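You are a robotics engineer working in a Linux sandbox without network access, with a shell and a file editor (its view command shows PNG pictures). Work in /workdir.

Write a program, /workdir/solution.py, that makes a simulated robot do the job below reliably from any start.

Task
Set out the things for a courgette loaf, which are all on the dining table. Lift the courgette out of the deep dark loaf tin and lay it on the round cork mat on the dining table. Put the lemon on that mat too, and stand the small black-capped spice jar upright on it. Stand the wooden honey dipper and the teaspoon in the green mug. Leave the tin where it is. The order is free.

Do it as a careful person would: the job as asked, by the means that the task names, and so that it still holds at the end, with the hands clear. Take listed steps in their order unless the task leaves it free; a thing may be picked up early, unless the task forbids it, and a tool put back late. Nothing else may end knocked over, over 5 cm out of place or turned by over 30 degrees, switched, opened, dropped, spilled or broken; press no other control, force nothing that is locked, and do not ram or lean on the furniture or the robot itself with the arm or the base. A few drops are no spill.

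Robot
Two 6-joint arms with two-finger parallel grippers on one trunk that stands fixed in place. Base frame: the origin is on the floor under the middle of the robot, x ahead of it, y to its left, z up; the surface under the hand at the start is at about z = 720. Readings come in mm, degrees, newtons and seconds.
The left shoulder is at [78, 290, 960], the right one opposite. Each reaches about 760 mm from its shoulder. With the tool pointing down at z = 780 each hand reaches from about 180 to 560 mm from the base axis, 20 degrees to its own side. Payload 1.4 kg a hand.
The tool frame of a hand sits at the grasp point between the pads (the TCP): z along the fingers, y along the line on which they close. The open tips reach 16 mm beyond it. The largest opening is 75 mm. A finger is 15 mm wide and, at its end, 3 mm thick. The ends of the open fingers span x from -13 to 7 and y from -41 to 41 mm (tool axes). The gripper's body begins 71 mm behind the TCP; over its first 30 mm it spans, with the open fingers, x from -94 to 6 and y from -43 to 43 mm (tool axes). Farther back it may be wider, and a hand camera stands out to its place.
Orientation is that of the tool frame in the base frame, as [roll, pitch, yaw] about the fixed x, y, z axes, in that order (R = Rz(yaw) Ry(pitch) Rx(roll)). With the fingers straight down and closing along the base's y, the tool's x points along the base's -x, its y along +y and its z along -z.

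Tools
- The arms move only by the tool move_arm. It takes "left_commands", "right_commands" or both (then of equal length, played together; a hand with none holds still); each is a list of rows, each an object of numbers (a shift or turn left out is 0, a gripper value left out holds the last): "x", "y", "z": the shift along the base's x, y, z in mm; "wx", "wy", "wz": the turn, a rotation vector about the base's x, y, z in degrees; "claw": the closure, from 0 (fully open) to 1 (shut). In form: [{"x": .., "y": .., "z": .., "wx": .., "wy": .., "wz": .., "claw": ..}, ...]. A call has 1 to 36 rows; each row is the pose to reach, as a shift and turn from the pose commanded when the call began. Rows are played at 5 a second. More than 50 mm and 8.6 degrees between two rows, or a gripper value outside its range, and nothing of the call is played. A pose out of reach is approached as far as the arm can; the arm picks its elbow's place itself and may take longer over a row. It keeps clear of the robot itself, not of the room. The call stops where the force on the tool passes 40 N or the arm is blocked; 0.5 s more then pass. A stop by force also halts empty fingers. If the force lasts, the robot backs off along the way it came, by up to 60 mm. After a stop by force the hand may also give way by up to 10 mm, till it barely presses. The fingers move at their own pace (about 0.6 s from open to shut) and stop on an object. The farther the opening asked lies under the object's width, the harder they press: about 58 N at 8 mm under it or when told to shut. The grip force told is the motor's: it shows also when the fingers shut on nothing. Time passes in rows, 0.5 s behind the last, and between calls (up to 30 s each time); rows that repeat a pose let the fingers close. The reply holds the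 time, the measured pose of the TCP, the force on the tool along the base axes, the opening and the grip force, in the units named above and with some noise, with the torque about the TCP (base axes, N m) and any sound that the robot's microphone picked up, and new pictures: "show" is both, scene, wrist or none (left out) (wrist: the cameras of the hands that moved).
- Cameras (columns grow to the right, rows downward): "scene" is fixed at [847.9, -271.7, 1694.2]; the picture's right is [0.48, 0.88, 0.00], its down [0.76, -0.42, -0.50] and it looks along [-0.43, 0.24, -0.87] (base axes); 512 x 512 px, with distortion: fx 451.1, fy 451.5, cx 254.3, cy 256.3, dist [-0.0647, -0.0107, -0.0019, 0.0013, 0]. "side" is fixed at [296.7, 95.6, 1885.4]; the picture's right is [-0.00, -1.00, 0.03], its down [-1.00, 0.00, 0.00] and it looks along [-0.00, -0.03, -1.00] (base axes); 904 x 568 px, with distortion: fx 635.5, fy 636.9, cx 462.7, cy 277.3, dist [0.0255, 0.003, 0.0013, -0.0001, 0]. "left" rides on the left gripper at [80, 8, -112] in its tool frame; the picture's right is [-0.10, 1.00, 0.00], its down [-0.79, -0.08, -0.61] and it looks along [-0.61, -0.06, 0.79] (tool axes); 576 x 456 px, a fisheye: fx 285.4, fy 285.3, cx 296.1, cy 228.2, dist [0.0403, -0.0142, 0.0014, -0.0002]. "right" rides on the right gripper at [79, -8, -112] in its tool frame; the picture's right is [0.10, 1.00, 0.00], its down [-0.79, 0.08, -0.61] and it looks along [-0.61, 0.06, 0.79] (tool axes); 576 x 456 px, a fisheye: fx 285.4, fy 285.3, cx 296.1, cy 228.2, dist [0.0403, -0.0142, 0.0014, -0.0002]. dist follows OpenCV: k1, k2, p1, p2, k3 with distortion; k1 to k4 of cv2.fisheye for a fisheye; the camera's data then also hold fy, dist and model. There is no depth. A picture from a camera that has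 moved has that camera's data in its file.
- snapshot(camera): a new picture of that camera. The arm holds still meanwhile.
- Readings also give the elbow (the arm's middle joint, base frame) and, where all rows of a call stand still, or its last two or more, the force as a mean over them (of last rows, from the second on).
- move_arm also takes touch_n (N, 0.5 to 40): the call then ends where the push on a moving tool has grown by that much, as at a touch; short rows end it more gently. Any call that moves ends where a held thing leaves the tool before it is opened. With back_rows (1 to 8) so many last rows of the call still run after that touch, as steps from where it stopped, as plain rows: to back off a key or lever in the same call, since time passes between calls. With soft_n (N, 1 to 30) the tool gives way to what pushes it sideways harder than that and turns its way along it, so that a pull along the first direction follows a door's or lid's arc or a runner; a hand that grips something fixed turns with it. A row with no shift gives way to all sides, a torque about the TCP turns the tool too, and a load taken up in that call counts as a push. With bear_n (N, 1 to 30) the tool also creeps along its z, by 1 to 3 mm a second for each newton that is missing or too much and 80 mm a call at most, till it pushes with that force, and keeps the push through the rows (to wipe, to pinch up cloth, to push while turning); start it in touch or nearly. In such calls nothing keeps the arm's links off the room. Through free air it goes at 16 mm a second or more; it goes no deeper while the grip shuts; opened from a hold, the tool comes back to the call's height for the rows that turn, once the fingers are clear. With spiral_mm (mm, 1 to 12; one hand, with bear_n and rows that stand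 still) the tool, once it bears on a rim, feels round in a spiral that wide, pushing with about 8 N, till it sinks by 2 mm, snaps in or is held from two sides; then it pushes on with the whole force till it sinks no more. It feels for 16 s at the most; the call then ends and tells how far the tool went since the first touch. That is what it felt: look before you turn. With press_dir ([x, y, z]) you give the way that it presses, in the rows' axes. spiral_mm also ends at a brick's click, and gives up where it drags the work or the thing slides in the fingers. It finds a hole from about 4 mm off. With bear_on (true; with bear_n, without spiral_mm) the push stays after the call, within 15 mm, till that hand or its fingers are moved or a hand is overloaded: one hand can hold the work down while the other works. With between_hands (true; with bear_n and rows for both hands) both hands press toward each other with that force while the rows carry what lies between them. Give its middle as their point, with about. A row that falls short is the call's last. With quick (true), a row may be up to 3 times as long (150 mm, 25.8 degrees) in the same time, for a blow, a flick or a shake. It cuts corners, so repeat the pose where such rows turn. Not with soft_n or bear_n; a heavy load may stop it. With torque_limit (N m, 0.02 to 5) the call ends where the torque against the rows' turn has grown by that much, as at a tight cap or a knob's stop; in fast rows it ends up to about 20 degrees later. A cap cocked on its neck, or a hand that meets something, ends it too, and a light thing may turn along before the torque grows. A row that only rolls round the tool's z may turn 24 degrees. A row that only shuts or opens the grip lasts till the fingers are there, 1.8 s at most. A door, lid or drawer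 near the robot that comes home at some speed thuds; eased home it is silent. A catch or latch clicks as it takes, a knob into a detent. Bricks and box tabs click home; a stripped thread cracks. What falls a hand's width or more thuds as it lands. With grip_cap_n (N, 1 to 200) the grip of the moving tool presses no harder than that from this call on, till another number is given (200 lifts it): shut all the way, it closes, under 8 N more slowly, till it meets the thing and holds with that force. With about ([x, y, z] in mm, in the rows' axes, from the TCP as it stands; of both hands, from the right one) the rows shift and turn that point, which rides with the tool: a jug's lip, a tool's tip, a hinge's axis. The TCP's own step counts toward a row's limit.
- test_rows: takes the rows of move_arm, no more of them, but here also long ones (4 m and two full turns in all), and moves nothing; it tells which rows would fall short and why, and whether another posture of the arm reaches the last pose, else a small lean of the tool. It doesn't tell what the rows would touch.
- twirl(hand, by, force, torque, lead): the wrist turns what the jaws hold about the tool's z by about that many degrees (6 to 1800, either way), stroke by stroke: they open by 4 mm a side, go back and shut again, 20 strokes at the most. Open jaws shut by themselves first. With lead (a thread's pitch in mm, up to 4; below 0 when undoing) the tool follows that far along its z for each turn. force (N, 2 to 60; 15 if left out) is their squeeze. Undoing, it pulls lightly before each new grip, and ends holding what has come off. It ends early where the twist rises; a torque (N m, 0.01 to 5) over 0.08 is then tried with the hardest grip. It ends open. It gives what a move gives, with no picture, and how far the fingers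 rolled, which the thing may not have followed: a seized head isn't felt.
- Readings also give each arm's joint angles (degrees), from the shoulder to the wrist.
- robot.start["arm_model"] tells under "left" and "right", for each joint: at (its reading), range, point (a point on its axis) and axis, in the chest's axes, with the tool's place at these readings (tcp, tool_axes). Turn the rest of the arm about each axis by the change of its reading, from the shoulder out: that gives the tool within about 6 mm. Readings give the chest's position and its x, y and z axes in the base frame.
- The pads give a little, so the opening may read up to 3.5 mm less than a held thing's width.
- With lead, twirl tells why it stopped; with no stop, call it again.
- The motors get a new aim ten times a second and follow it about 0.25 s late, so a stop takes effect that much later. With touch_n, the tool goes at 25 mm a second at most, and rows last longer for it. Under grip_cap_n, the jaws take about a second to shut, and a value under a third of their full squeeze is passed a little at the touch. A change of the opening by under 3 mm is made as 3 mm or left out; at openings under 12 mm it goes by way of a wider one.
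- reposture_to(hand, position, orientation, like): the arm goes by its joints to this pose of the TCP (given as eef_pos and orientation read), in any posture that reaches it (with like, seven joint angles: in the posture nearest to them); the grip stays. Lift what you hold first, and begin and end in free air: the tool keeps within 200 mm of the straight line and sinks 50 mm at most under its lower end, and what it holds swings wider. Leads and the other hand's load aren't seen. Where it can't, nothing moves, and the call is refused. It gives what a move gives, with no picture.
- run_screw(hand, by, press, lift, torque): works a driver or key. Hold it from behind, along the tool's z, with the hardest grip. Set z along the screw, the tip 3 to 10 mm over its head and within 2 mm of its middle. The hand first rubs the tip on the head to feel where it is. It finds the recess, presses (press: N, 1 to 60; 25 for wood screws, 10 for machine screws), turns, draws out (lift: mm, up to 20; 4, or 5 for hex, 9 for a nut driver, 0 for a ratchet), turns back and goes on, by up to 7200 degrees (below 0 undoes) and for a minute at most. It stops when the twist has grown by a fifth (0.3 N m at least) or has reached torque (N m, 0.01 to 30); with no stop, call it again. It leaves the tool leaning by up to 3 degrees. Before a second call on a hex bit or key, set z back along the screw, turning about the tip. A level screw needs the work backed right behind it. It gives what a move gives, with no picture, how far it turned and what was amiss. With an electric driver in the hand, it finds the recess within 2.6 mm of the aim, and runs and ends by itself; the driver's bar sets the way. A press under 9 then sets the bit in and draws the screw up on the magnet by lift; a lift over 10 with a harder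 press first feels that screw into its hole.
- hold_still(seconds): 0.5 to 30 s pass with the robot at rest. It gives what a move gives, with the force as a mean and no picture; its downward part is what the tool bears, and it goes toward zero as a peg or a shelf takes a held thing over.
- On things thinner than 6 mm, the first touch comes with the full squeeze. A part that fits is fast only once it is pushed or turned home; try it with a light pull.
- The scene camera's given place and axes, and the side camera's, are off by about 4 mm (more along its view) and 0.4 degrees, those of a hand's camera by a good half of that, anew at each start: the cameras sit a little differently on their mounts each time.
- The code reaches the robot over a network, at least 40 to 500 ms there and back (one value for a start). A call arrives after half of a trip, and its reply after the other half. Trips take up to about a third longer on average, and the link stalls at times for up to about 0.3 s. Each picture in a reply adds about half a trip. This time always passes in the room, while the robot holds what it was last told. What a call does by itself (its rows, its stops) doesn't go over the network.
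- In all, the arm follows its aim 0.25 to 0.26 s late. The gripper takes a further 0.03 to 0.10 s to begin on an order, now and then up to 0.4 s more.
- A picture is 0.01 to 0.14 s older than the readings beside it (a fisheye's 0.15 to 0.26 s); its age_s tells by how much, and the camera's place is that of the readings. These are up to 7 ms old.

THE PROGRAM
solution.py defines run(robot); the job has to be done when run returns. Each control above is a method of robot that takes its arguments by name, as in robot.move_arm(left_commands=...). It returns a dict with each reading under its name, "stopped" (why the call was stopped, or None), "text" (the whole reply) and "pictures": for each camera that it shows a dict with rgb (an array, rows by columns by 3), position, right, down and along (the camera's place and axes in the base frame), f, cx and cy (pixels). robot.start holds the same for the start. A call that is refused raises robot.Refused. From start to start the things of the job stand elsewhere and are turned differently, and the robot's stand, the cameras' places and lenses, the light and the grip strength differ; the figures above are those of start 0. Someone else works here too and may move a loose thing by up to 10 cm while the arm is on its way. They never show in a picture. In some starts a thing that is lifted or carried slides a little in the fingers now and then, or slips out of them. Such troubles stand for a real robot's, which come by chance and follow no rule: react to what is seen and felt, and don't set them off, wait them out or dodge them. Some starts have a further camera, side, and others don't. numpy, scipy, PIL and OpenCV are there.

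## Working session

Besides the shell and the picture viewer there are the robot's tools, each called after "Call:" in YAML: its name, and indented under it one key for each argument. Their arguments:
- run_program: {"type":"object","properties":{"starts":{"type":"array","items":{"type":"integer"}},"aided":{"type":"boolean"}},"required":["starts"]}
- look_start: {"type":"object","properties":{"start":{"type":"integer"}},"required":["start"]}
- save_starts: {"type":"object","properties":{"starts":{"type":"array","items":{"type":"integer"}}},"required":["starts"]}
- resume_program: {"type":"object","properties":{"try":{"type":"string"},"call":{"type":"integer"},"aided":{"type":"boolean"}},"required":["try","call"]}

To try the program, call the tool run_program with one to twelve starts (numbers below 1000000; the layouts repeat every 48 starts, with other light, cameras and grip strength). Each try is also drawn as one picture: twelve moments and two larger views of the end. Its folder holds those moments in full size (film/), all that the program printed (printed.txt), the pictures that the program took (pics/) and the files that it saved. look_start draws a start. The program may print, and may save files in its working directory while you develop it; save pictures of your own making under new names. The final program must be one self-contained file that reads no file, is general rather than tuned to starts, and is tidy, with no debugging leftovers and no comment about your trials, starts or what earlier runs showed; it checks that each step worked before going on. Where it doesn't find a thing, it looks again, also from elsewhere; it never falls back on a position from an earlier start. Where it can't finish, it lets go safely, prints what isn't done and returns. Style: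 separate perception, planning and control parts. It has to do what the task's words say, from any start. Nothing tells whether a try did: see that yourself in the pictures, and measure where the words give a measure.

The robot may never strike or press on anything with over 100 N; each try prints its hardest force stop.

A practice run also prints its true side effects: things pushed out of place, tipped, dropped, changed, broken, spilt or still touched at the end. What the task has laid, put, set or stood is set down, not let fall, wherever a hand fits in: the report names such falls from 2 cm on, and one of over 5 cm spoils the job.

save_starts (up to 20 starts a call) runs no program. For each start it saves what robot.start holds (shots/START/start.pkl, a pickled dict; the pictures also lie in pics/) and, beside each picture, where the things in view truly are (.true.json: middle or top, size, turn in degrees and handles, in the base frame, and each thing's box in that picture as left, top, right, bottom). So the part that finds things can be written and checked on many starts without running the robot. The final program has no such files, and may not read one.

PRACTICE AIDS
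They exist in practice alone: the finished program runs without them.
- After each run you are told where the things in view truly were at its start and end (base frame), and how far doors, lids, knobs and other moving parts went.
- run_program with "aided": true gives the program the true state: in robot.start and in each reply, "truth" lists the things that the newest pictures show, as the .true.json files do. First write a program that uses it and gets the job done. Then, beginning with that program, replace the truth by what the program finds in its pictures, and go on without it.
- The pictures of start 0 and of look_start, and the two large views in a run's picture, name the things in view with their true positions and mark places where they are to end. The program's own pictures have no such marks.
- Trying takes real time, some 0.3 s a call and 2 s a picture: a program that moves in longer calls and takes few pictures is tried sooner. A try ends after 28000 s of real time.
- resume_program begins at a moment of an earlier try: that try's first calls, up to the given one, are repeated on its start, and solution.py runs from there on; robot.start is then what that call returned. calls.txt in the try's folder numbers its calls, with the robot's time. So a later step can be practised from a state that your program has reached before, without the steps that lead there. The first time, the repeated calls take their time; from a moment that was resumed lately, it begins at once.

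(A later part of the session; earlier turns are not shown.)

```bash
cd /workdir/dev; cat parts/p1c_things.py
```

```text
# ----------------------------------------------------------------------------
# Perception: the things
# ----------------------------------------------------------------------------

# The parts of a thing: one in its telling colour, a utensil's handle, the
# tin's rim, a part with no telling colour, and a hollow.
COLOURED, HANDLE, RIM, PLAIN, HOLLOW = range(1, 6)
PART_LEVELS = np.array([0, 1, 1, 1, 0.6, 2] + [0] * 250, np.float32)

# The hue and the chroma of the coloured things against the marble's white,
# each as a range with soft ends.
TINTS = {"courgette": ((-45, -32, -8, 0), (0.22, 0.38, 2, 3)),
         "lemon": ((-4, 0, 11, 14), (0.35, 0.7, 4, 5)),
         "orange": ((11, 14, 55, 62), (0.42, 0.6, 3, 4)),
         "mug": ((-70, -55, -27, -18), (0.05, 0.12, 0.33, 0.45)),
         "dipper": ((22, 28, 41, 46), (0.1, 0.2, 0.58, 0.7))}

# The things in the order of looking, with the weights of colour and of edges
# under which a good match scores about one.
WEIGHTS = {"tin": (0.4, 2.2), "mug": (0.8, 0.8), "orange": (0.75, 0.75), "lemon": (0.75, 0.75),
           "courgette": (0.75, 0.75), "jar": (0.8, 1.2), "dipper": (0.75, 0.75), "spoon": (1.15, 1.35)}
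FOUND, STILL_THERE = 0.62, 0.42

# Changes of a pose from which a fit may start.
NO_CHANGE = np.zeros((1, 3))
SWERVES = np.column_stack(grid([0], np.arange(-8, 9, 4), np.arange(-14, 15, 7)))
SCATTER = np.column_stack(grid([-10, 0, 10], np.arange(-16, 17, 8), np.arange(-16, 17, 8)))
SLIDES = np.column_stack(grid(np.arange(0, 31, 6), [-6, 0, 6], [-12, 0, 12]))
HANDLE_TURNS = np.column_stack(grid([0], [0], np.arange(-180, 180, 12)))
LEANINGS = np.array([(*foot * heading(towards + aside)[:2], towards) for towards in np.arange(-180.0, 180, 15)
                     for foot, aside in ((0, 0), (-22, -35), (-22, 0), (-22, 35))])


def _pieces(name):
    """A thing as convex pieces (what each shows, its corners) in the order of painting.
    They are a millimetre too thin, since painting adds their outline."""
    ring = heading(np.arange(16) * 22.5)[:, [2, 0, 1]]

    def turned(part, outline):
        rings = [along * X + (radius - 1) * ring for along, radius in outline]
        if name == "spoon":
            rings = [r * [1, 1, 0.3] + np.interp(r[0, 0], [-70, -48, 20, 47], [-4, -5, 6, -1]) * Z for r in rings]
        return [(part, np.vstack(pair)) for pair in zip(rings, rings[1:])]

    def boxed(part, *levels):
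        sections = [[(cut * x, side * width * y, z) for x, y, z in levels for side in (-1, 1)]
                    for cut, width in zip([-1, -0.92, -0.3, 0.3, 0.92, 1], [0.88, 1, 1, 1, 1, 0.88])]
        return [(part, np.vstack(pair)) for pair in zip(sections, sections[1:])]

    if name == "tin":
        return (boxed(COLOURED, (106, 45, -35), (117, 56.5, 35)) + boxed(RIM, (122.5, 58.5, 28), (122.5, 58.5, 35))
                + boxed(HOLLOW, (115, 54.5, 35)))
    if name == "jar":
        return turned(PLAIN, [(-39.5, 19), (10, 19)]) + turned(COLOURED, [(24.5, 18.5), (41.5, 18.5)])
    if name == "mug":
        knots = np.array([(30, 36, 0), (28, 62, 0), (14, 71, 0), (-10, 69, 0), (-22, 60, 0), (-24, 36, 0)])
        knobs = knots[:, None] + 4.5 * np.vstack([np.eye(3), -np.eye(3)])
        return ([(COLOURED, np.vstack(pair)) for pair in zip(knobs, knobs[1:])]
                + turned(COLOURED, [(-44, 34.5), (44, 38.5)]) + turned(HOLLOW, [(44, 36.5), (44, 36.5)]))
    if name in UTENSILS:
        return turned(HANDLE, OUTLINES[name][:3]) + turned(COLOURED, OUTLINES[name][2:])
    return turned(COLOURED, OUTLINES[name])


PIECES = {name: _pieces(name) for name in WEIGHTS}
CORNERS = {name: np.vstack([points for _, points in pieces]) for name, pieces in PIECES.items()}


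def paint(thing, project, shape):
    """A picture of what the thing's parts show."""
    image, pixels = np.zeros(shape[:2], np.uint8), project(thing.frame().place(CORNERS[thing.name]))
    for part, points in PIECES[thing.name]:
        fill(image, pixels[:len(points)], part)
        pixels = pixels[len(points):]
    return image


def ramp(values, zero, one):
    return np.clip((values - zero) / (one - zero), 0, 1)


def average(image, region):
    return image[region].sum() / (np.count_nonzero(region) + 1)


def disc(diameter):
    return cv2.getStructuringElement(cv2.MORPH_ELLIPSE, (2 * max(round(diameter / 2), 1) + 1,) * 2)


def evidence(name, colours, known, pixels_per_mm):
    """How much each pixel looks like the thing, from 0 to 1."""
    light, red, blue = cv2.split(colours.astype(np.float32))
    hue, chroma = np.degrees(np.arctan2(red, -blue)), np.hypot(red, blue)
    if name in TINTS:
        return np.prod([ramp(values, *ends[:2]) * ramp(values, *ends[:1:-1])
                        for values, ends in zip((hue, chroma), TINTS[name])], 0)
    if name == "tin":
        return ramp(light, -0.35, -0.85)
    if name == "jar":
        return ramp(light, -0.7, -1.4) * ramp(chroma, 0.35, 0.2)
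    dark, bright = (cv2.morphologyEx(sign * light - np.float32(5) * ~known, cv2.MORPH_BLACKHAT, disc(10 * pixels_per_mm))
                    for sign in (1, -1))
    return ramp(np.maximum(dark, 2 * bright), 0.05, 0.25) * ramp(chroma, 0.3, 0.2)


def doubled_slopes(image):
    """The squared slopes of an image as vectors at twice their angle, and the length of these."""
    x, y = cv2.Sobel(image, -1, 1, 0, scale=0.125), cv2.Sobel(image, -1, 0, 1, scale=0.125)
    return x * x - y * y, 2 * x * y, x * x + y * y


class View:
    """A camera's picture, with masks of what is free of the robot and of what lies behind it."""

    def __init__(self, name, camera, hidden, calibration):
        self.name, self.camera, self.hidden = name, camera, hidden
        self.points = points = camera.on_plane(camera.pixels(), TABLE_Z)
        from_mat = length(points[..., :2] - calibration.part("mat"))
        self.free = camera.shows(camera.pixels()) & ~hidden & ~grown(behind_beam(camera.pose.p, points), 2)
        self.table = self.free & (calibration.edge_room(points[..., :2]) > 3)
        self.marble = self.table & (from_mat > MAT_RADIUS + 12)
        self.mat_rim = grown(np.abs(from_mat - MAT_RADIUS + 2) < 10, 1)
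        self.white = None
        self.painted = {}

    def parts(self, thing):
        """The thing as this camera would see it. The tin may reach round the camera, so it is traced."""
        if self.painted.get(thing.name, [None])[0] is not thing:
            parts = np.zeros(self.free.shape, np.uint8)
            if thing.name == "tin":
                eye, points = (((p - thing.centre) @ thing.frame().R) for p in (self.camera.pose.p, self.points[::2, ::2]))
                walls, rim, hollow = (behind_box(eye, points, z * Z, np.array(half)) for z, half in (
                    (0, (112, 51, 35)), (22, (124, 61, 13)), (35, (115, 54, 0.1))))
                coarse = np.where(hollow, HOLLOW, (walls | rim) * COLOURED).astype(np.uint8)
                parts = cv2.resize(coarse, parts.shape[::-1], interpolation=cv2.INTER_NEAREST)
            elif (thing.centre - self.camera.pose.p) @ self.camera.pose.R[:, 2] > 0:
                parts = paint(thing, self.camera.project, parts.shape)
            self.painted[thing.name] = thing, parts
        return self.painted[thing.name][1]

    def sharpness(self, point):
        """Pixels for each millimetre at a point."""
        return self.camera.focal[0] / length(point - self.camera.pose.p)


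class Sight:
    """What a view tells about a thing near the place where it is supposed to be."""

    SIZE = 140

    def __init__(self, view, thing, known):
        pixels = view.camera.project(thing.frame().place(CORNERS[thing.name]))
        sharpness = view.sharpness(thing.centre)
        scale = min(self.SIZE / (np.ptp(pixels, axis=0).max() + 50 * sharpness), 2.0)
        self.camera, cut = view.camera.window((pixels.min(0) + pixels.max(0)) / 2, self.SIZE, scale)
        self.known = cut(known)
        self.halo = disc(14 * scale * sharpness)
        self.weight = min(sharpness, 1.2)
        colours = log_colours(self.camera.rgb, 0.8) - view.white.astype(np.float32)
        self.likeness = (evidence(thing.name, colours, self.known, scale * sharpness) - 0.35) * self.known
        cosine, sine, square = (part @ np.float32([1, 2, 1]) for part in doubled_slopes(colours))
        firmness = self.known / (cv2.dilate(square, disc(7)) + (0.025 / max(scale, 1)) ** 2)
        self.edges = cosine * firmness, sine * firmness
        self.area = np.count_nonzero(self._regions(thing)[0])

    def _regions(self, thing):
        """The thing's parts, those that show its colour, and how much of it is within this sight."""
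        parts = paint(thing, self.camera.project, self.known.shape)
        if thing.name == "tin":
            return parts, [(parts == COLOURED) | (parts == HOLLOW)]
        return parts, [parts == COLOURED, parts == HANDLE][:1 + (thing.name in UTENSILS)]

    def share(self, thing):
        """How much of the thing is in view."""
        parts, regions = self._regions(thing)
        return min(self.known[parts > 0].sum() / max(np.count_nonzero(parts), 0.85 * self.area, 1),
                   np.mean([average(self.known, region) for region in regions]))

    def agreement(self, thing):
        """How well the thing's colours and edges match the picture; at best about its share in view."""
        parts, regions = self._regions(thing)
        colour, inside = np.mean([average(self.likeness, region) for region in regions]), regions[0] | regions[-1]
        if thing.name != "tin":
            around = cv2.dilate(inside.view(np.uint8), self.halo) > 0
            colour -= average(self.likeness, around & ~inside & (parts != PLAIN))
        cosine, sine, square = doubled_slopes(cv2.GaussianBlur(cv2.LUT(parts, PART_LEVELS), (3, 3), 0))
        edges = (np.vdot(cosine, self.edges[0]) + np.vdot(sine, self.edges[1])) / (square.sum() + 1e-6)
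        return np.dot(WEIGHTS[thing.name], (colour, edges)) * min(np.count_nonzero(parts) / (0.85 * self.area + 1), 1)


@dataclass
class Match:
    """A thing fitted to sights: their whole agreement, the same for the part in view, and these parts."""
    thing: Thing
    sights: list
    merit: float
    quality: float
    shares: np.ndarray


def fit(sights, variant, starts=NO_CHANGE, steps=(7.0, -2.5), stiffness=0.004):
    """The best match among the variants of a thing, which three lengths describe."""
    weights = np.array([sight.weight for sight in sights])

    def agreement(thing):
        return weights @ [sight.agreement(thing) for sight in sights]

    def cost(change):
        return stiffness * np.log1p(change @ change / 25) - agreement(variant(change)) / weights.sum()

    change = min(starts, key=cost)
    for step in steps:
        simplex = change + step * np.vstack([np.zeros(3), np.eye(3)])
        change = minimize(cost, change, method="Nelder-Mead",
                          options={"initial_simplex": simplex, "xatol": 0.6, "fatol": 0.004, "maxfev": 60}).x
    thing = variant(change)
    shares = np.array([sight.share(thing) for sight in sights])
    return Match(thing, sights, agreement(thing), agreement(thing) / (weights @ shares + 0.02), shares)


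def slid(thing, change):
    """The thing shifted along and across itself, and turned so that its ends go about a given way."""
    swing = turn(Z, np.degrees(1.5 * change[2] / thing.size))
    centre = thing.centre + change[0] * np.cross(thing.across, Z) + change[1] * thing.across
    return Thing(thing.name, centre, swing @ thing.axis, swing @ thing.across)


def leaning(name, mug, foot, towards):
    """A utensil whose head stands at a place on the mug's floor while its handle lies on the rim."""
    foot = np.append(foot * min(1, 25 / (length(foot) + 1e-9)), MUG_FLOOR + 2)
    axis = unit(foot - (MUG_INNER_RADIUS - 4) * heading(towards) - MUG_RIM * Z)
    centre = mug.centre * [1, 1, 0] + foot - OUTLINES[name][-1, 0] * axis
    return Thing(name, centre, axis, unit(np.cross(Z, axis)))


def guesses(name, views, known, table):
    """Poses at rest in which the thing's shape fits the views best, as seen from above."""
    cell, reach = 2.5, 56
    x, y = np.meshgrid(*[np.arange(middle - table[2], min(middle + table[2], 1000), cell) for middle in table[:2]])
    found = []
    for rest in {"jar": (standing, lying), "mug": (standing,), "orange": (standing,)}.get(name, (lying,)):
        model = rest(name, (0, 0), 0.0)
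        points = np.stack([x, y, np.full_like(x, model.centre[2] + 36 * (name == "jar") * model.axis[2])], -1)
        seen, likely = np.zeros((2,) + x.shape, np.float32)
        for view, mask in zip(views, known):
            pixels = view.camera.project(points).astype(np.float32)
            steepness = unit(view.camera.pose.p - points)[..., 2]
            weight = (sample(mask, pixels) > 0.99) * ramp(steepness, 0.25, 0.6) * np.minimum(view.sharpness(points), 1)
            colours = cv2.remap(log_colours(view.camera.rgb, 0.8), pixels, None, cv2.INTER_LINEAR,
                                borderMode=cv2.BORDER_REPLICATE)
            seen += weight
            likely += weight * evidence(name, colours - view.white, weight > 0, 1 / cell)
        for direction in np.arange(0.0, 1 if model.upright else 180 if name in ("tin", "lemon") else 360, 15):
            parts = paint(rest(name, (0, 0), direction), lambda p: p[:, :2] / cell + reach, (2 * reach + 1,) * 2)
            inside = (parts > 0) & (parts != PLAIN)
            if (likely > 0.3 * seen).sum() < 0.15 * inside.sum():
                break
            around = grown(inside, 4) & ~grown(parts > 0, 1)
            response = 0
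            for sign, region in ((1, inside), (-1, around)):
                sums = [cv2.filter2D(image, -1, region / region.sum(), borderType=cv2.BORDER_CONSTANT)
                        for image in (likely, seen)]
                response = response + sign * sums[0] / (sums[1] + 0.15)
            for _ in range(3):
                row, column = np.unravel_index(response.argmax(), response.shape)
                found.append((response[row, column], rest(name, (x[row, column], y[row, column]), direction)))
                cv2.circle(response, (int(column), int(row)), 20, 0.0, -1)
    kept, least = [], max([0.12] + [0.5 * response for response, _ in found])
    for response, thing in sorted(found, key=lambda guess: -guess[0]):
        alike = [other for other in kept if length(other.centre - thing.centre) < 18 + 0.15 * thing.size
                 and angle_between(other.across, thing.across) < 40]
        if response > least and not alike:
            kept.append(thing)
    return kept[:12]


class Scene:
    """Where the things are. Those that weren't found where they should be are
    doubted; those that haven't been seen since they were let go are unseen."""

    def __init__(self, calibration):
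        self.calibration = calibration
        self.things = {}
        self.covariances = {}
        self.doubted = set(WEIGHTS)
        self.unseen = set()
        self.held = None
        self.looks = 0
        self.whites = {}

    def edge_room(self, xy):
        return self.calibration.edge_room(xy)

    def in_tin(self, thing):
        tin = self.things.get("tin")
        return (tin is not None and thing.name != "tin"
                and (np.abs((thing.centre - tin.centre) @ tin.frame().R)[:2] < TIN_RIM[:2] - 10).all())

    def in_mug(self, thing):
        return thing.name in UTENSILS and thing.axis[2] < -0.5 and thing.lowest() < MUG_RIM - 20

    def support(self, thing):
        if self.in_tin(thing):
            return TIN_BOTTOM
        return MAT_Z if length((thing.centre - self.things["mat"].centre)[:2]) < MAT_RADIUS else TABLE_Z

    def settled(self, thing):
        return thing if thing.name == "tin" or self.in_mug(thing) else thing.resting(self.support(thing))

    def is_sure(self, name):
        return name not in self.doubted | self.unseen | {self.held}

    def is_done(self, name):
        if not self.is_sure(name):
            return False
        thing = self.things[name]
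        if name in UTENSILS:
            return self.in_mug(thing)
        inside = MAT_RADIUS - length(thing.ends()[:, :2] - self.things["mat"].centre[:2]).max()
        return inside > 10 and (name != "jar" or thing.upright)

    def take(self, name):
        self.held = name
        del self.things[name]

    def release(self, thing):
        """Notes where a thing that has left the hand should come to rest."""
        mug, head = self.things.get("mug"), thing.ends()[1]
        if mug and self.in_mug(thing) and length((head - mug.centre)[:2]) < MUG_INNER_RADIUS + 4:
            thing = leaning(thing.name, mug, (head - mug.centre)[:2], azimuth(-thing.axis))
        else:
            rest = standing if thing.axis[2] > 0.85 and thing.name == "jar" else lying
            thing = self.settled(rest(thing.name, thing.centre, azimuth(thing.axis)))
        self.things[thing.name], self.covariances[thing.name] = thing, 12.0 ** 2 * np.eye(3)
        self.unseen.add(thing.name)
        self.held = None

    def update(self, views, load=None):
        """Follows the things in new views, and searches these for things that aren't where they were."""
        self.looks += 1
        self.things["mat"] = standing("mat", self.calibration.part("mat"))
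        for view in views:
            covered = sum(view.parts(thing) for thing in [*self.things.values(), load] if thing and thing.name != "mat")
            marble = view.marble & (covered == 0)
            if marble.sum() > 6000 or view.name not in self.whites:
                self.whites[view.name] = bare_marble(view.camera.rgb, marble)[1]
            view.white = self.whites[view.name]
        for name in WEIGHTS:
            if name != self.held:
                self._update(name, views, load)

    def _update(self, name, views, load):
        match = None if name in self.doubted else self._match(self.things[name], views, load)
        if match and match.quality > STILL_THERE and match.shares.max() > 0.4:
            if match.quality > FOUND:
                self._accept(match)
            return
        if match and match.shares.max() > 0.65:
            self.doubted.add(name)
        if name in self.doubted or name == "mug":
            self._search(name, views, load)

    def _search(self, name, views, load):
        known = [self._known(view, name, load) for view in views]
        things = [self.settled(thing) for thing in guesses(name, views, known, self.calibration.part("table"))]
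        if name in self.things:
            things.append(self.things[name])
        if name in UTENSILS and "mug" in self.things:
            things += [leaning(name, self.things["mug"], np.zeros(2), towards) for towards in (-135, -45, 45, 135)]
        matches = [self._match(thing, views, load, starts=SWERVES, steps=(5.0,))
                   for thing in things if self._has_room(thing, 25)]
        best = max((match for match in matches if match and self._has_room(match.thing, 8)),
                   key=lambda match: match.merit, default=None)
        starts = HANDLE_TURNS if name == "mug" else SCATTER
        best = best and self._match(self.settled(best.thing), views, load, starts=starts)
        if best and best.quality > FOUND and best.shares.max() > 0.6:
            self.covariances.pop(name, None)
            self._accept(best)

    def _has_room(self, thing, tolerance):
        """Whether a thing could be there: on the table, and not inside another."""
        if thing.name == "tin" or self.in_mug(thing):
            return True
        along, radii = thing.balls()
        centres = thing.centre + np.outer(along, thing.axis)
        others = [other for name, other in self.things.items() if name not in (thing.name, "mat", *self.doubted)]
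        gaps = [(other.distance(centres) - radii).min() for other in others]
        return min(gaps + [self.edge_room(thing.centre[:2]) - 25]) > -tolerance

    def _known(self, view, name, load, thing=None):
        """The pixels that tell about a thing: those where nothing else stands before it or looks like it."""
        known = view.free if thing and name in ("courgette", "lemon", "orange", "jar") else view.table
        if name in ("jar", "spoon", "tin"):
            known = known & ~view.mat_rim
        for other in [*self.things.values(), load]:
            if not other or other.name in (name, "mat") or other.name in self.doubted:
                continue
            nearer = thing and view.sharpness(other.centre) > view.sharpness(thing.centre)
            holds = thing and (other.name == "tin" and self.in_tin(thing) or other.name == "mug" and self.in_mug(thing))
            if other is load or nearer and name != "tin" or holds or name in ("spoon", "jar") and (
                    not thing or name == "spoon" or other.name == "tin"):
                parts = view.parts(other)
                margin = (7 if other is load else 3) * view.sharpness(other.centre)
                known = known & ~grown((parts > 0) & ((parts != HOLLOW) | (not holds)), int(min(margin, 12)) + 1)
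        return known

    def _match(self, thing, views, load, **options):
        """The best match near a pose, or None if no view shows enough of the thing."""
        near = 1.6 * thing.size if thing.name == "tin" else 0
        far = 420 if self.in_mug(thing) else np.inf
        views = [view for view in views if near < length(thing.centre - view.camera.pose.p) < far
                 and (view.parts(thing) > 0)[view.free].sum() > 20]
        sights = [Sight(view, thing, self._known(view, thing.name, load, thing)) for view in views]
        sights = sorted([s for s in sights if s.share(thing) > 0.25], key=lambda s: -s.weight * s.share(thing))[:4]
        if not sights:
            return None
        if not self.in_mug(thing):
            return fit(sights, lambda change: slid(thing, change), **options)
        return fit(sights, lambda pose: leaning(thing.name, self.things["mug"], pose[:2], pose[2]), LEANINGS, stiffness=0)

    def _accept(self, match):
        """Blends a match with what was known. A slanting view tells little about the distance."""
        thing, name = match.thing, match.thing.name
        information = 1e-3 * np.eye(3)
        for sight, share in zip(match.sights, match.shares):
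            ray = thing.centre - sight.camera.pose.p
            aside, steepness = unit(np.cross(Z, ray + 1e-6 * X)), unit(ray)[2]
            ahead = np.cross(aside, Z)
            weights = np.outer(aside, aside) + steepness ** 4 * np.outer(ahead, ahead) + steepness ** 2 * np.outer(Z, Z)
            information += weights * share ** 3 / (1.5 ** 2 + (0.003 * length(ray)) ** 2)
        before, covariance = self.things.get(name), np.linalg.inv(information)
        if name in self.covariances and not self.in_mug(thing):
            swing = (azimuth(thing.across) - azimuth(before.across) + 180) % 360 - 180
            change = np.append((thing.centre - before.centre)[:2], np.radians(swing) * thing.size / 1.5)
            own_axes = np.array([np.cross(before.across, Z), before.across, Z])
            prior = self.covariances[name] + 1.5 ** 2 * np.eye(3)
            if change @ np.linalg.solve(prior + covariance, change) < 4 ** 2:
                gain = prior @ np.linalg.inv(prior + covariance)
                thing, covariance = slid(before, own_axes @ gain @ change), prior - gain @ prior
        if name == "mug" and before:
            for other in filter(self.in_mug, list(self.things.values())):
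                self.things[other.name] = replace(other, centre=other.centre + thing.centre - before.centre)
        self.things[name], self.covariances[name] = self.settled(thing), covariance
        self.doubted.discard(name)
        self.unseen.discard(name)

    def fit_load(self, load, tool, views):
        return load
```

```bash
cd /workdir/dev; cat parts/p2_planning.py
```

```text
# ----------------------------------------------------------------------------
# Planning
# ----------------------------------------------------------------------------

LEAST_CLEARANCE = 2.5
HOVER = 65.0
# How high a thing is carried, and how far it may slide down in the fingers unnoticed.
LIFT, SLIDE = 45.0, 18.0
PAD_POINT = {"courgette": (-4, 0, 4), "lemon": (-7, 0, -2), "jar": (-8, 0, -4),
             "dipper": (-4, 0, 10), "spoon": (-4, 0, 10)}
MAT_SPOTS = {"courgette": (0, -70), "lemon": (-70, 55), "jar": (55, 65)}
CAMERA_PLACE = np.array([79.0, 0.0, -111.5])
CLEAR_SIGHT = 22.0

# For each way of taking a thing, the least, the best and the greatest of: the
# place along the thing, the fingers' lean along it, their swing round it, their
# skew about the vertical, and their opening.
GRASP_RANGES = {
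    "courgette": [(-30, -12, 5), (-45, 0, 45), (-25, 0, 25), (-6, 0, 6), (54, 68, 75)],
    "lemon": [(-5, 0, 5), (-60, 0, 60), (-50, 0, 50), (-42, 0, 42), (66, 75, 75)],
    "standing jar": [(-2, 0, 6), (-92, -65, -15), (-180, 0, 180), (0, 0, 0), (60, 75, 75)],
    "jar": [(-14, -8, -2), (-50, 0, 50), (-45, 0, 45), (-15, 0, 15), (58, 70, 75)],
    "dipper": [(-50, -32, 12), (-45, 0, 50), (-30, 0, 30), (-65, 0, 65), (24, 40, 62)],
    "spoon": [(-42, -28, 20), (-45, 0, 50), (-30, 0, 30), (-65, 0, 65), (20, 36, 62)],
}
# Behind this place the spoon's handle lies too flat on the table to be pinched.
SPOON_ARCH = -36.0


class Choices:
    """A record whose fields are single values or equally long arrays."""

    def __getitem__(self, index):
        return type(self)(*(value[index] for value in vars(self).values()))

    def __len__(self):
        return len(self.cost)


@dataclass
class Grasp(Choices):
    """The tool's pose, its pose in the thing's frame once the fingers have shut,
    their opening before, the way up from there, and a cost."""
    tool: Pose
    hold: Pose
    opening: np.ndarray
    lift: np.ndarray
    cost: np.ndarray

    def backed(self, distance):
        return self.tool.shifted(-distance * self.tool.R[..., 2])


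@dataclass
class Spot(Choices):
    """The frame in which a thing is to end, the way back from there, and a cost."""
    frame: Pose
    entry: np.ndarray
    cost: np.ndarray


def crowding(clearance, wanted=14.0):
    return np.where(clearance < LEAST_CLEARANCE, np.inf, 6 * (np.maximum(wanted - clearance, 0) / wanted) ** 2)


def beam_distance(points):
    return box_distance(np.abs(points - BEAM_CENTRE) - BEAM_HALF) - 2


def release_opening(name):
    return {"courgette": 66.0, "lemon": FULL_OPENING, "jar": 66.0}.get(name, 26.0)


def held_opening(name):
    return 2 * float(np.interp(-20, *OUTLINES[name].T))


class Planner:
    """Chooses grasps, places, viewpoints and paths for one arm among the known things."""

    def __init__(self, linkage, joint_error, scene, other_arm=()):
        self.linkage = linkage
        self.joints = linkage.joints
        self.body = body_balls(linkage.side)
        self.joint_error = joint_error
        self.scene = scene
        self.other_arm = other_arm
        self.random = np.random.default_rng(scene.looks)

    def joint_room(self, q):
        motors = q - self.joint_error
        return np.nan_to_num(np.minimum(motors - JOINT_LOW, JOINT_HIGH - motors), nan=-30.0)

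    def strain(self, q):
        """A cost that grows near the joints' limits and is infinite beyond them."""
        room = self.joint_room(q)
        cost = 3 * (np.maximum(1 - room / [10, 10, 22, 10, 20, 10], 0) ** 2).sum(-1)
        return np.where(room.min(-1) < 0, np.inf, cost)

    def _gap(self, centres, radii, skip=(), floor=True):
        """The least distance of balls from the robot, the things and the table."""
        gap = np.minimum(beam_distance(centres), length(centres[..., :2] - self.linkage.base.p[:2]) - 55)
        for part in self.other_arm:
            gap = np.minimum(gap, part.distance(centres))
        for name, thing in self.scene.things.items():
            if name not in skip and (floor or name != "mat"):
                near = (length(centres - thing.centre) < thing.size + radii + 50) & (
                    centres[..., 2] < thing.highest() + radii + 50)
                gap[near] = np.minimum(gap[near], thing.distance(centres[near]))
        if floor:
            gap = np.minimum(gap, centres[..., 2] - (TABLE_Z if self.scene.things else MUG_RIM))
        return np.minimum((gap - radii).min(-1), 50)

    def hand_gap(self, q, opening, around=None, held=None):
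        """The arm's clearance. The fingers' ends may be at a thing that they are around,
        and then also at the table. The robot itself shuns its beam by its readings."""
        q = np.nan_to_num(q)
        fingers, radii = finger_balls(opening)
        centres = self.linkage.tool(q).place(fingers)
        ends = radii < 4
        body, body_radii = self.linkage.balls(q)
        nominal = NOMINAL[self.linkage.side].tool(q - self.joint_error)
        return np.min([(beam_distance(nominal.place(fingers)) - radii).min(-1),
                       (beam_distance(nominal.place(self.body[:, :3])) - self.body[:, 3]).min(-1),
                       self._gap(body, body_radii, (held,)),
                       self._gap(centres[..., ~ends, :], radii[~ends], (held,)),
                       self._gap(centres[..., ends, :], radii[ends], (held, around), floor=around is None)], 0)

    def load_gap(self, thing, frames, skip=(), floor=True):
        along, radii = thing.balls()
        return self._gap(frames.place(np.outer(along, X)), radii, (thing.name, *skip), floor)

    # Grasps

    def _settled(self, thing, tool, opening):
        """Moves tools along their fingers so that these touch the table for a thin
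        thing and stay above it for a thick one. Also tells how far they went on."""
        centres, radii = finger_balls(opening)
        support = self.scene.support(thing)
        height = (tool.place(centres)[..., 2] - radii).min(-1) - support
        thin = thing.name in UTENSILS and thing.lowest() < support + 6 and abs(thing.axis[2]) < 0.2
        drop = height if thin else np.minimum(height - 5, 0)
        return tool.shifted(tool.R[..., 2] * (drop / np.maximum(-tool.R[..., 2, 2], 0.3))[..., None]), drop

    def _grasps_from(self, thing, samples, flips):
        """The grasps that the samples describe, and by how much each misses being possible."""
        along, lean, swing, skew, opening = samples.T
        pivot = thing.centre + along[:, None] * thing.axis
        twist = Pose(pivot - apply(turn(Z, skew), pivot), turn(Z, skew))
        frames = twist * thing.frame()
        axes = frames.R @ turn(X, swing) @ turn(Y, -lean) @ np.diag([1.0, -1, -1]) @ turn(Z, 180 * flips)
        tool, drop = self._settled(thing, Pose(pivot - apply(axes, PAD_POINT[thing.name]), axes), opening)
        grasps = Grasp(tool, frames.inverse() * tool, opening, np.zeros_like(pivot), np.zeros(len(pivot)))
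        ways = np.array([self.joints(grasps.backed(back)) for back in (0, 20, 42, HOVER)])
        room = self.joint_room(ways).min((0, 2))
        fingers, radii = finger_balls(opening)
        play = (thing.distance(tool.place(fingers)) - radii).min(-1)
        tips = tool.place(np.stack([np.outer(opening, side * Y / 2) + 16 * Z for side in (-1, 1)], 1))
        reach = 4 - (tips[..., 2].max(-1) - pivot[:, 2]) if thing.name in UTENSILS else 12 + drop
        if thing.name == "spoon":
            reach = np.minimum(reach, 0.6 * ((tips.mean(1) - thing.centre) @ thing.axis - SPOON_ARCH))
        gap = np.full(len(pivot), -20.0)
        near = np.flatnonzero((room > -6) & (reach > -6) & (play > -2))
        gap[near] = self.hand_gap(ways[:, near], opening[near], around=thing.name).min(0)
        if not thing.upright:
            gap = np.minimum(gap, self.load_gap(thing, frames, floor=False) + 8 + 60 / (1 + np.abs(skew)))
        grasps.cost = (self.strain(ways).max(0) + crowding(gap) + crowding(play, 12.0) + np.where(reach < 0, np.inf, 0)
                       + (np.minimum(drop, 0) / 7) ** 2)
        if thing.name in UTENSILS:
            head_hidden = grasps.hold.R[:, 0, 0] < 0
            grasps.cost += 2 * np.exp(-np.abs(reach) / 2) + 1.5 * head_hidden
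        return grasps, np.min([gap - LEAST_CLEARANCE, play - LEAST_CLEARANCE, reach, room], 0)

    def grasps(self, thing):
        """Grasps from random samples; where few are possible, the samples close in on these."""
        low, best, high = np.array(GRASP_RANGES["standing jar" if thing.upright else thing.name], float).T
        spread = np.maximum(high - low, 1e-6) * [0.25, 0.3, 0.16, 0.08, 0.25]
        if thing.upright:
            spread[2] = 2000
        plain = np.clip(best + self.random.normal(size=(2000, 5)) * spread * [1, 1, 1, 0.3, 1], low, high)
        samples = np.vstack([plain, self.random.uniform(low, high, (3000, 5))])
        flips = self.random.integers(0, 2, len(samples))
        for shrink in (0.1, 0.06, 0.04, 0.03, None):
            grasps, margin = self._grasps_from(thing, samples, flips)
            grasps.cost = grasps.cost + 0.5 * dot((samples - best) / spread, (samples - best) / spread) * 0.5
            if (margin > 4).sum() > 60 or shrink is None:
                break
            parents = np.argsort(0.02 * np.abs(samples[:, 3]) - np.minimum(margin, 8))[:100].repeat(12)
            jitter = shrink * (high - low) * self.random.normal(size=(len(parents), 5))
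            jitter[::12] = 0
            samples, flips = np.clip(samples[parents] + jitter, low, high), flips[parents]
        order = np.argsort(grasps.cost)[:500]
        return self._with_lifts(thing, grasps[order[np.isfinite(grasps.cost[order])]])

    def _with_lifts(self, thing, grasps):
        """Adds to each grasp the best way to lift the thing clear."""
        if not len(grasps):
            return grasps
        in_tin = self.scene.in_tin(thing)
        height = TABLE_Z + 84 + SLIDE - thing.lowest() if in_tin else LIFT
        back = -grasps.tool.R[..., 2] / np.maximum(-grasps.tool.R[..., 2, 2], 0.6)[..., None]
        lifts = height * np.array([np.broadcast_to(way, back.shape) for way in (Z, back, Z + 0.7 * X)])
        lifts = lifts[:1] if in_tin else lifts
        costs = np.zeros(lifts.shape[:2])
        for part in (0.5, 1.0):
            tools = grasps.tool.shifted(part * lifts)
            q = self.joints(tools)
            gap = self.hand_gap(q, held_opening(thing.name), thing.name, thing.name)
            if not in_tin:
                gap = np.minimum(gap, self.load_gap(thing, tools * grasps.hold.inverse(), floor=False) + 6)
            costs = np.maximum(costs, self.strain(q) + crowding(gap))
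        costs = 0.5 * costs + 0.3 * np.arange(len(lifts))[:, None]
        grasps = replace(grasps, lift=lifts[costs.argmin(0), np.arange(len(grasps))], cost=grasps.cost + costs.min(0))
        return grasps[np.isfinite(grasps.cost)]

    def regrasp(self, grasp, old, new):
        """The same grasp on a thing that has proved to lie a little elsewhere, or None."""
        change = (azimuth(new.axis) - azimuth(old.axis) + 180) % 360 - 180
        for swing in [0.0] if old.upright else [change] + [0.0] * int(abs(change) < 8):
            pivot = (grasp.tool.p - old.centre) @ old.axis
            tool = Pose(new.centre + pivot * new.axis, turn(Z, swing)) * grasp.tool.shifted(
                -old.centre - pivot * old.axis)
            moved = replace(grasp, tool=self._settled(new, tool, grasp.opening)[0])
            q = np.array([self.joints(moved.backed(back)) for back in (0, 20, 42)])
            if self.joint_room(q).min() > -1 and self.hand_gap(q, grasp.opening, around=new.name).min() > 0.5:
                return moved
        return None

    # Places

    def _spots_on(self, thing, xy, z, cost):
        """Frames of a thing at rest at level places, in every direction."""
        index, direction = grid(np.arange(len(xy)), np.arange(0, 360, 15))
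        index = index.astype(int)
        rest = (standing if thing.name == "jar" else lying)(thing.name, (0, 0), 0.0, z)
        frames = Pose(np.column_stack([xy[index], np.full(len(index), rest.centre[2])]),
                      turn(Z, direction) @ rest.frame().R)
        cost = cost[index] + crowding(self.load_gap(thing, frames, floor=False) - 8, 40.0)
        return Spot(frames, np.tile(LIFT * Z, (len(index), 1)), cost)

    def spots_on_mat(self, thing):
        middle = self.scene.things["mat"].centre[:2]
        offsets = np.column_stack(grid(np.arange(-120, 121, 24), np.arange(-120, 121, 24)))
        offsets = offsets[length(offsets) < 125]
        spots = self._spots_on(thing, middle + offsets, MAT_Z, (length(offsets - MAT_SPOTS[thing.name]) / 60) ** 2)
        along, radii = thing.balls()
        inside = MAT_RADIUS - (length(spots.frame.place(np.outer(along, X))[..., :2] - middle) + radii).max(-1)
        spots.cost = spots.cost + crowding(inside - 18, 25.0)
        return spots[np.isfinite(spots.cost)]

    def spots_on_table(self, thing):
        """Free places on the bare table, where a thing can be laid to be taken anew with ease."""
        xy = np.column_stack(grid(np.arange(270, 720, 30), np.arange(-420, 540, 30)))
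        reach = length(xy - self.linkage.base.p[:2])
        usable = (self.scene.edge_room(xy) > 55) & (reach < 620)
        spots = self._spots_on(thing, xy[usable], TABLE_Z, ((reach[usable] - 380) / 90) ** 2)
        ends = spots.frame.place(np.outer(thing.outline[[0, -1], 0], X))[..., :2]
        off_mat = (length(ends - self.scene.things["mat"].centre[:2]) - MAT_RADIUS).min(-1)
        spots.cost = spots.cost + crowding(np.minimum(self.scene.edge_room(ends).min(-1) - 25, off_mat - 15), 25.0)
        return spots[np.isfinite(spots.cost)]

    def spots_in_mug(self, thing):
        """Frames of a utensil that stands head down in the mug, leaning a little."""
        mug = self.scene.things["mug"]
        lean, towards, aside, spin, above = grid([3, 10, 17, 22], np.arange(0, 360, 30), [-11, 0, 11],
                                                 np.arange(0, 360, 15), [1, 11])
        axes = turn(Z, towards) @ turn(Y, 90 + lean) @ turn(X, spin)
        middle = np.array([*mug.centre[:2], MUG_FLOOR + 45]) + aside[:, None] * heading(towards + 90)
        tips = middle + axes[..., 0] * ((45 - above) / np.cos(np.radians(lean)))[:, None]
        frames = Pose(tips - thing.outline[-1, 0] * axes[..., 0], axes)
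        entry = np.array([*mug.centre[:2], MUG_RIM + 12 + SLIDE]) - tips
        along, radii = thing.balls()
        wall = other = np.full(len(lean), np.inf)
        for part in np.linspace(0, 1, 6):
            way = frames.shifted(part * entry)
            wall = np.minimum(wall, (mug.distance(way.place(np.outer(along, X))) - radii).min(-1))
            other = np.minimum(other, self.load_gap(thing, way, ("mug",), floor=False))
        cost = 0.6 * crowding(wall, 20.0) + (np.maximum(6 - other, 0) / 12) ** 2 + 0.3 * (lean < 5) + above / 12
        return Spot(frames, entry, cost)[np.isfinite(cost)]

    def goal_spots(self, thing):
        return self.spots_in_mug(thing) if thing.name in UTENSILS else self.spots_on_mat(thing)

    def _place_costs(self, hold, spots, start):
        """Costs, as far as the joints tell, of bringing holds to spots. A utensil
        had best lean away from the hand, and so from the next one."""
        tool = spots.frame * hold
        q = self.joints(tool)
        cost = spots.cost + np.maximum(self.strain(q), self.strain(self.joints(tool.shifted(spots.entry))))
        leaning = dot(spots.frame.R[:, :2, 0], unit(tool.R[:, :2, 2])) * (spots.frame.R[:, 2, 0] < -0.7)
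        return cost + 3 * leaning + np.nan_to_num(length((q - start) / [150, 150, 150, 120, 80, 200]))

    def place_cost(self, name, tool, entry):
        """The cost of the arm's closeness to things on its way in and out."""
        shut, spread = held_opening(name), release_opening(name)
        ways = [(tool, spread), (tool.shifted(0.5 * entry), shut), (tool.shifted(entry), shut),
                (tool.shifted(-30 * tool.R[..., 2]), spread), (tool.shifted(-HOVER * tool.R[..., 2]), spread)]
        costs = []
        for way, opening in ways:
            q = self.joints(way)
            costs.append(crowding(self.hand_gap(q, opening, name, name)) + np.where(np.isinf(self.strain(q)), np.inf, 0))
        return np.max(costs, 0)

    def _cheapest(self, name, holds, spots, costs):
        """Checks pairs of a hold and a spot for clearance, from the cheapest on."""
        order = np.argsort(costs)
        order = order[np.isfinite(costs[order])][:4000]
        best, lowest = None, np.inf
        for first in range(0, len(order), 250):
            batch = order[first:first + 250]
            if costs[batch[0]] >= lowest - 0.3:
                break
            total = costs[batch] + self.place_cost(name, spots.frame[batch] * holds[batch], spots.entry[batch])
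            if total.min() < lowest:
                best, lowest = batch[total.argmin()], total.min()
        return best, lowest

    def pick_and_place(self, thing, grasps, spots):
        """The best grasp and spot, and their cost; None and infinity if there are none."""
        if not len(grasps) or not len(spots):
            return None, None, np.inf
        count = len(grasps) * len(spots)
        picked, placed = np.divmod(self.random.choice(count, min(count, 90000), replace=False), len(spots))
        holds, spots = grasps.hold[picked], spots[placed]
        costs = grasps.cost[picked] + self._place_costs(holds, spots, self.joints(grasps.tool)[picked])
        best, cost = self._cheapest(thing.name, holds, spots, costs)
        return (None, None, np.inf) if best is None else (grasps[picked[best]], spots[best], cost)

    def place(self, load, q, spots):
        """The best spot for a thing in the hand (given in the tool's frame), or None."""
        if not len(spots):
            return None
        holds = load.frame().inverse()[None][np.zeros(len(spots), int)]
        best, _ = self._cheapest(load.name, holds, spots, self._place_costs(holds, spots, q))
        return None if best is None else spots[best]

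    # Ways and viewpoints

    def path(self, start, goal, opening, load=None):
        """Joint angles along a free curve that stays low and short, or None."""
        ends = self.linkage.tool(np.array([start, goal]))
        shifts = np.column_stack(grid([0, 90], [0], [0, 45, 90, 150, 230]))
        handles = [self.joints(ends[k].shifted(shifts)) for k in (0, 1)]
        first, second = (handle[index.astype(int)] for handle, index in zip(handles, grid(*[range(len(shifts))] * 2)))
        handles = np.stack([first, second], 1)
        handles = handles[np.isfinite(handles).all((1, 2))]
        t = np.linspace(0, 1, 25)
        weights = np.column_stack([(1 - t) ** 3, 3 * t * (1 - t) ** 2, 3 * t * t * (1 - t), t ** 3])
        best, lowest = None, np.inf
        for spread in (16.0, 9.0, 5.0, None):
            knots = np.concatenate([np.broadcast_to(start, (len(handles), 1, 6)), handles,
                                    np.broadcast_to(goal, (len(handles), 1, 6))], 1)
            curves = weights @ knots
            danger, cost = self._path_costs(curves, opening, load)
            cost = cost + 20 * danger
            if np.where(danger > 0, np.inf, cost).min() < lowest:
                index = np.where(danger > 0, np.inf, cost).argmin()
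                best, lowest = curves[index], cost[index]
            if lowest < 6 or spread is None:
                break
            handles = handles[np.argsort(cost)[:10]].repeat(15, 0)
            handles = handles + spread * self.random.normal(size=handles.shape)
        return best

    def _path_costs(self, curves, opening, load):
        """How far each curve is from being safe, and its cost. Near its ends a curve
        may be as close to things as these are."""
        tools = self.linkage.tool(curves)
        gap = self.hand_gap(curves, opening)
        cost = length(np.diff(tools.p, axis=1)).sum(1) / 400 + length(np.diff(curves, axis=1)).sum(1) / 300
        if load is not None:
            frames = tools * load.frame()
            gap = np.min([gap, self.load_gap(load, frames), self.load_gap(load, frames.shifted(-SLIDE * Z))], 0)
            cost += (frames.p[..., 2].max(1) - frames.p[:, [0, -1], 2].max(1)) / 50
            cost += np.maximum(50 - self.scene.edge_room(frames.p[..., :2]), 0).mean(1) / 10
        from_ends = [length(tools.p - tools.p[:, [k]]) + 2 * length(curves - curves[:, [k]]) for k in (0, -1)]
        wanted, least = (np.minimum(most, np.minimum(gap[:, [0]] + slope * from_ends[0], gap[:, [-1]] + slope * from_ends[1]))
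                         for most, slope in ((32, 0.3), (12, 0.03)))
        room = self.joint_room(curves).min(-1)
        danger = np.maximum(least - 2 - gap, np.minimum(room[:, [0, -1]].min(1, keepdims=True), 0) - 0.1 - room)
        return np.maximum(danger, 0).max(1), cost + 10 * (np.maximum(wanted - gap, 0) / 25).max(1) ** 2

    def way_out(self, q, opening, around):
        """The pose to which the hand can draw back most safely."""
        tool = self.linkage.tool(q)
        ways = unit(np.outer([1, 1, 0.4, 0], -tool.R[:, 2]) + np.outer([0, 0.4, 1, 1], Z))
        ways = np.vstack([HOVER * ways, 0.5 * HOVER * ways])
        q = self.joints(tool.shifted(np.array([0.3, 0.6, 1.0])[:, None, None] * ways))
        gaps = np.minimum(self.hand_gap(q, opening, around, around), 8).sum(0)
        return tool.shifted(ways[(gaps + np.minimum(self.joint_room(q).min((0, 2)), 0) - 0.3 * np.arange(8)).argmax()])

    def viewpoint(self, start, target, distance, slopes=(0, 15, 30, 45), preferred=None, avoid=()):
        """Joint angles from which the hand's camera sees the target clear of the fingers, or None.
        A line of sight is preferred along the given one, and unlike those to avoid."""
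        bearing, slope, roll, far = grid(np.arange(0, 360, 20), slopes, np.arange(0, 360, 30), [0.85, 1.0, 1.3])
        axes = turn(Z, bearing) @ turn(Y, 180 - slope) @ turn(Z, roll)
        sight = axes[..., 2]
        eyes = target - (far * distance)[:, None] * sight
        axes = axes @ turn(Y, CLEAR_SIGHT)
        q = self.joints(Pose(eyes - axes @ CAMERA_PLACE, axes))
        cost = (self.strain(q) + np.nan_to_num(length((q - start) / 120)) + 4 * np.abs(far - 1)
                + (slope - slopes[0]) / 40 + np.where(behind_beam(eyes, target), np.inf, 0))
        if preferred is not None:
            cost += 4 * (1 - np.abs(sight @ preferred))
        for other in avoid:
            cost += 4 * np.maximum(1 - angle_between(sight, other) / 35, 0)
        order = np.argsort(cost)[:300]
        order = order[np.isfinite(cost[order])]
        line = target - np.linspace(60, distance, 12)[:, None] * sight[order, None]
        blocked = self._gap(line, np.zeros(12), UTENSILS, floor=False) < 12
        cost = cost[order] + crowding(self.hand_gap(q[order], FULL_OPENING) - 15, 25.0) + 5 * blocked
        return q[order[cost.argmin()]] if np.isfinite(cost).any() else None
```

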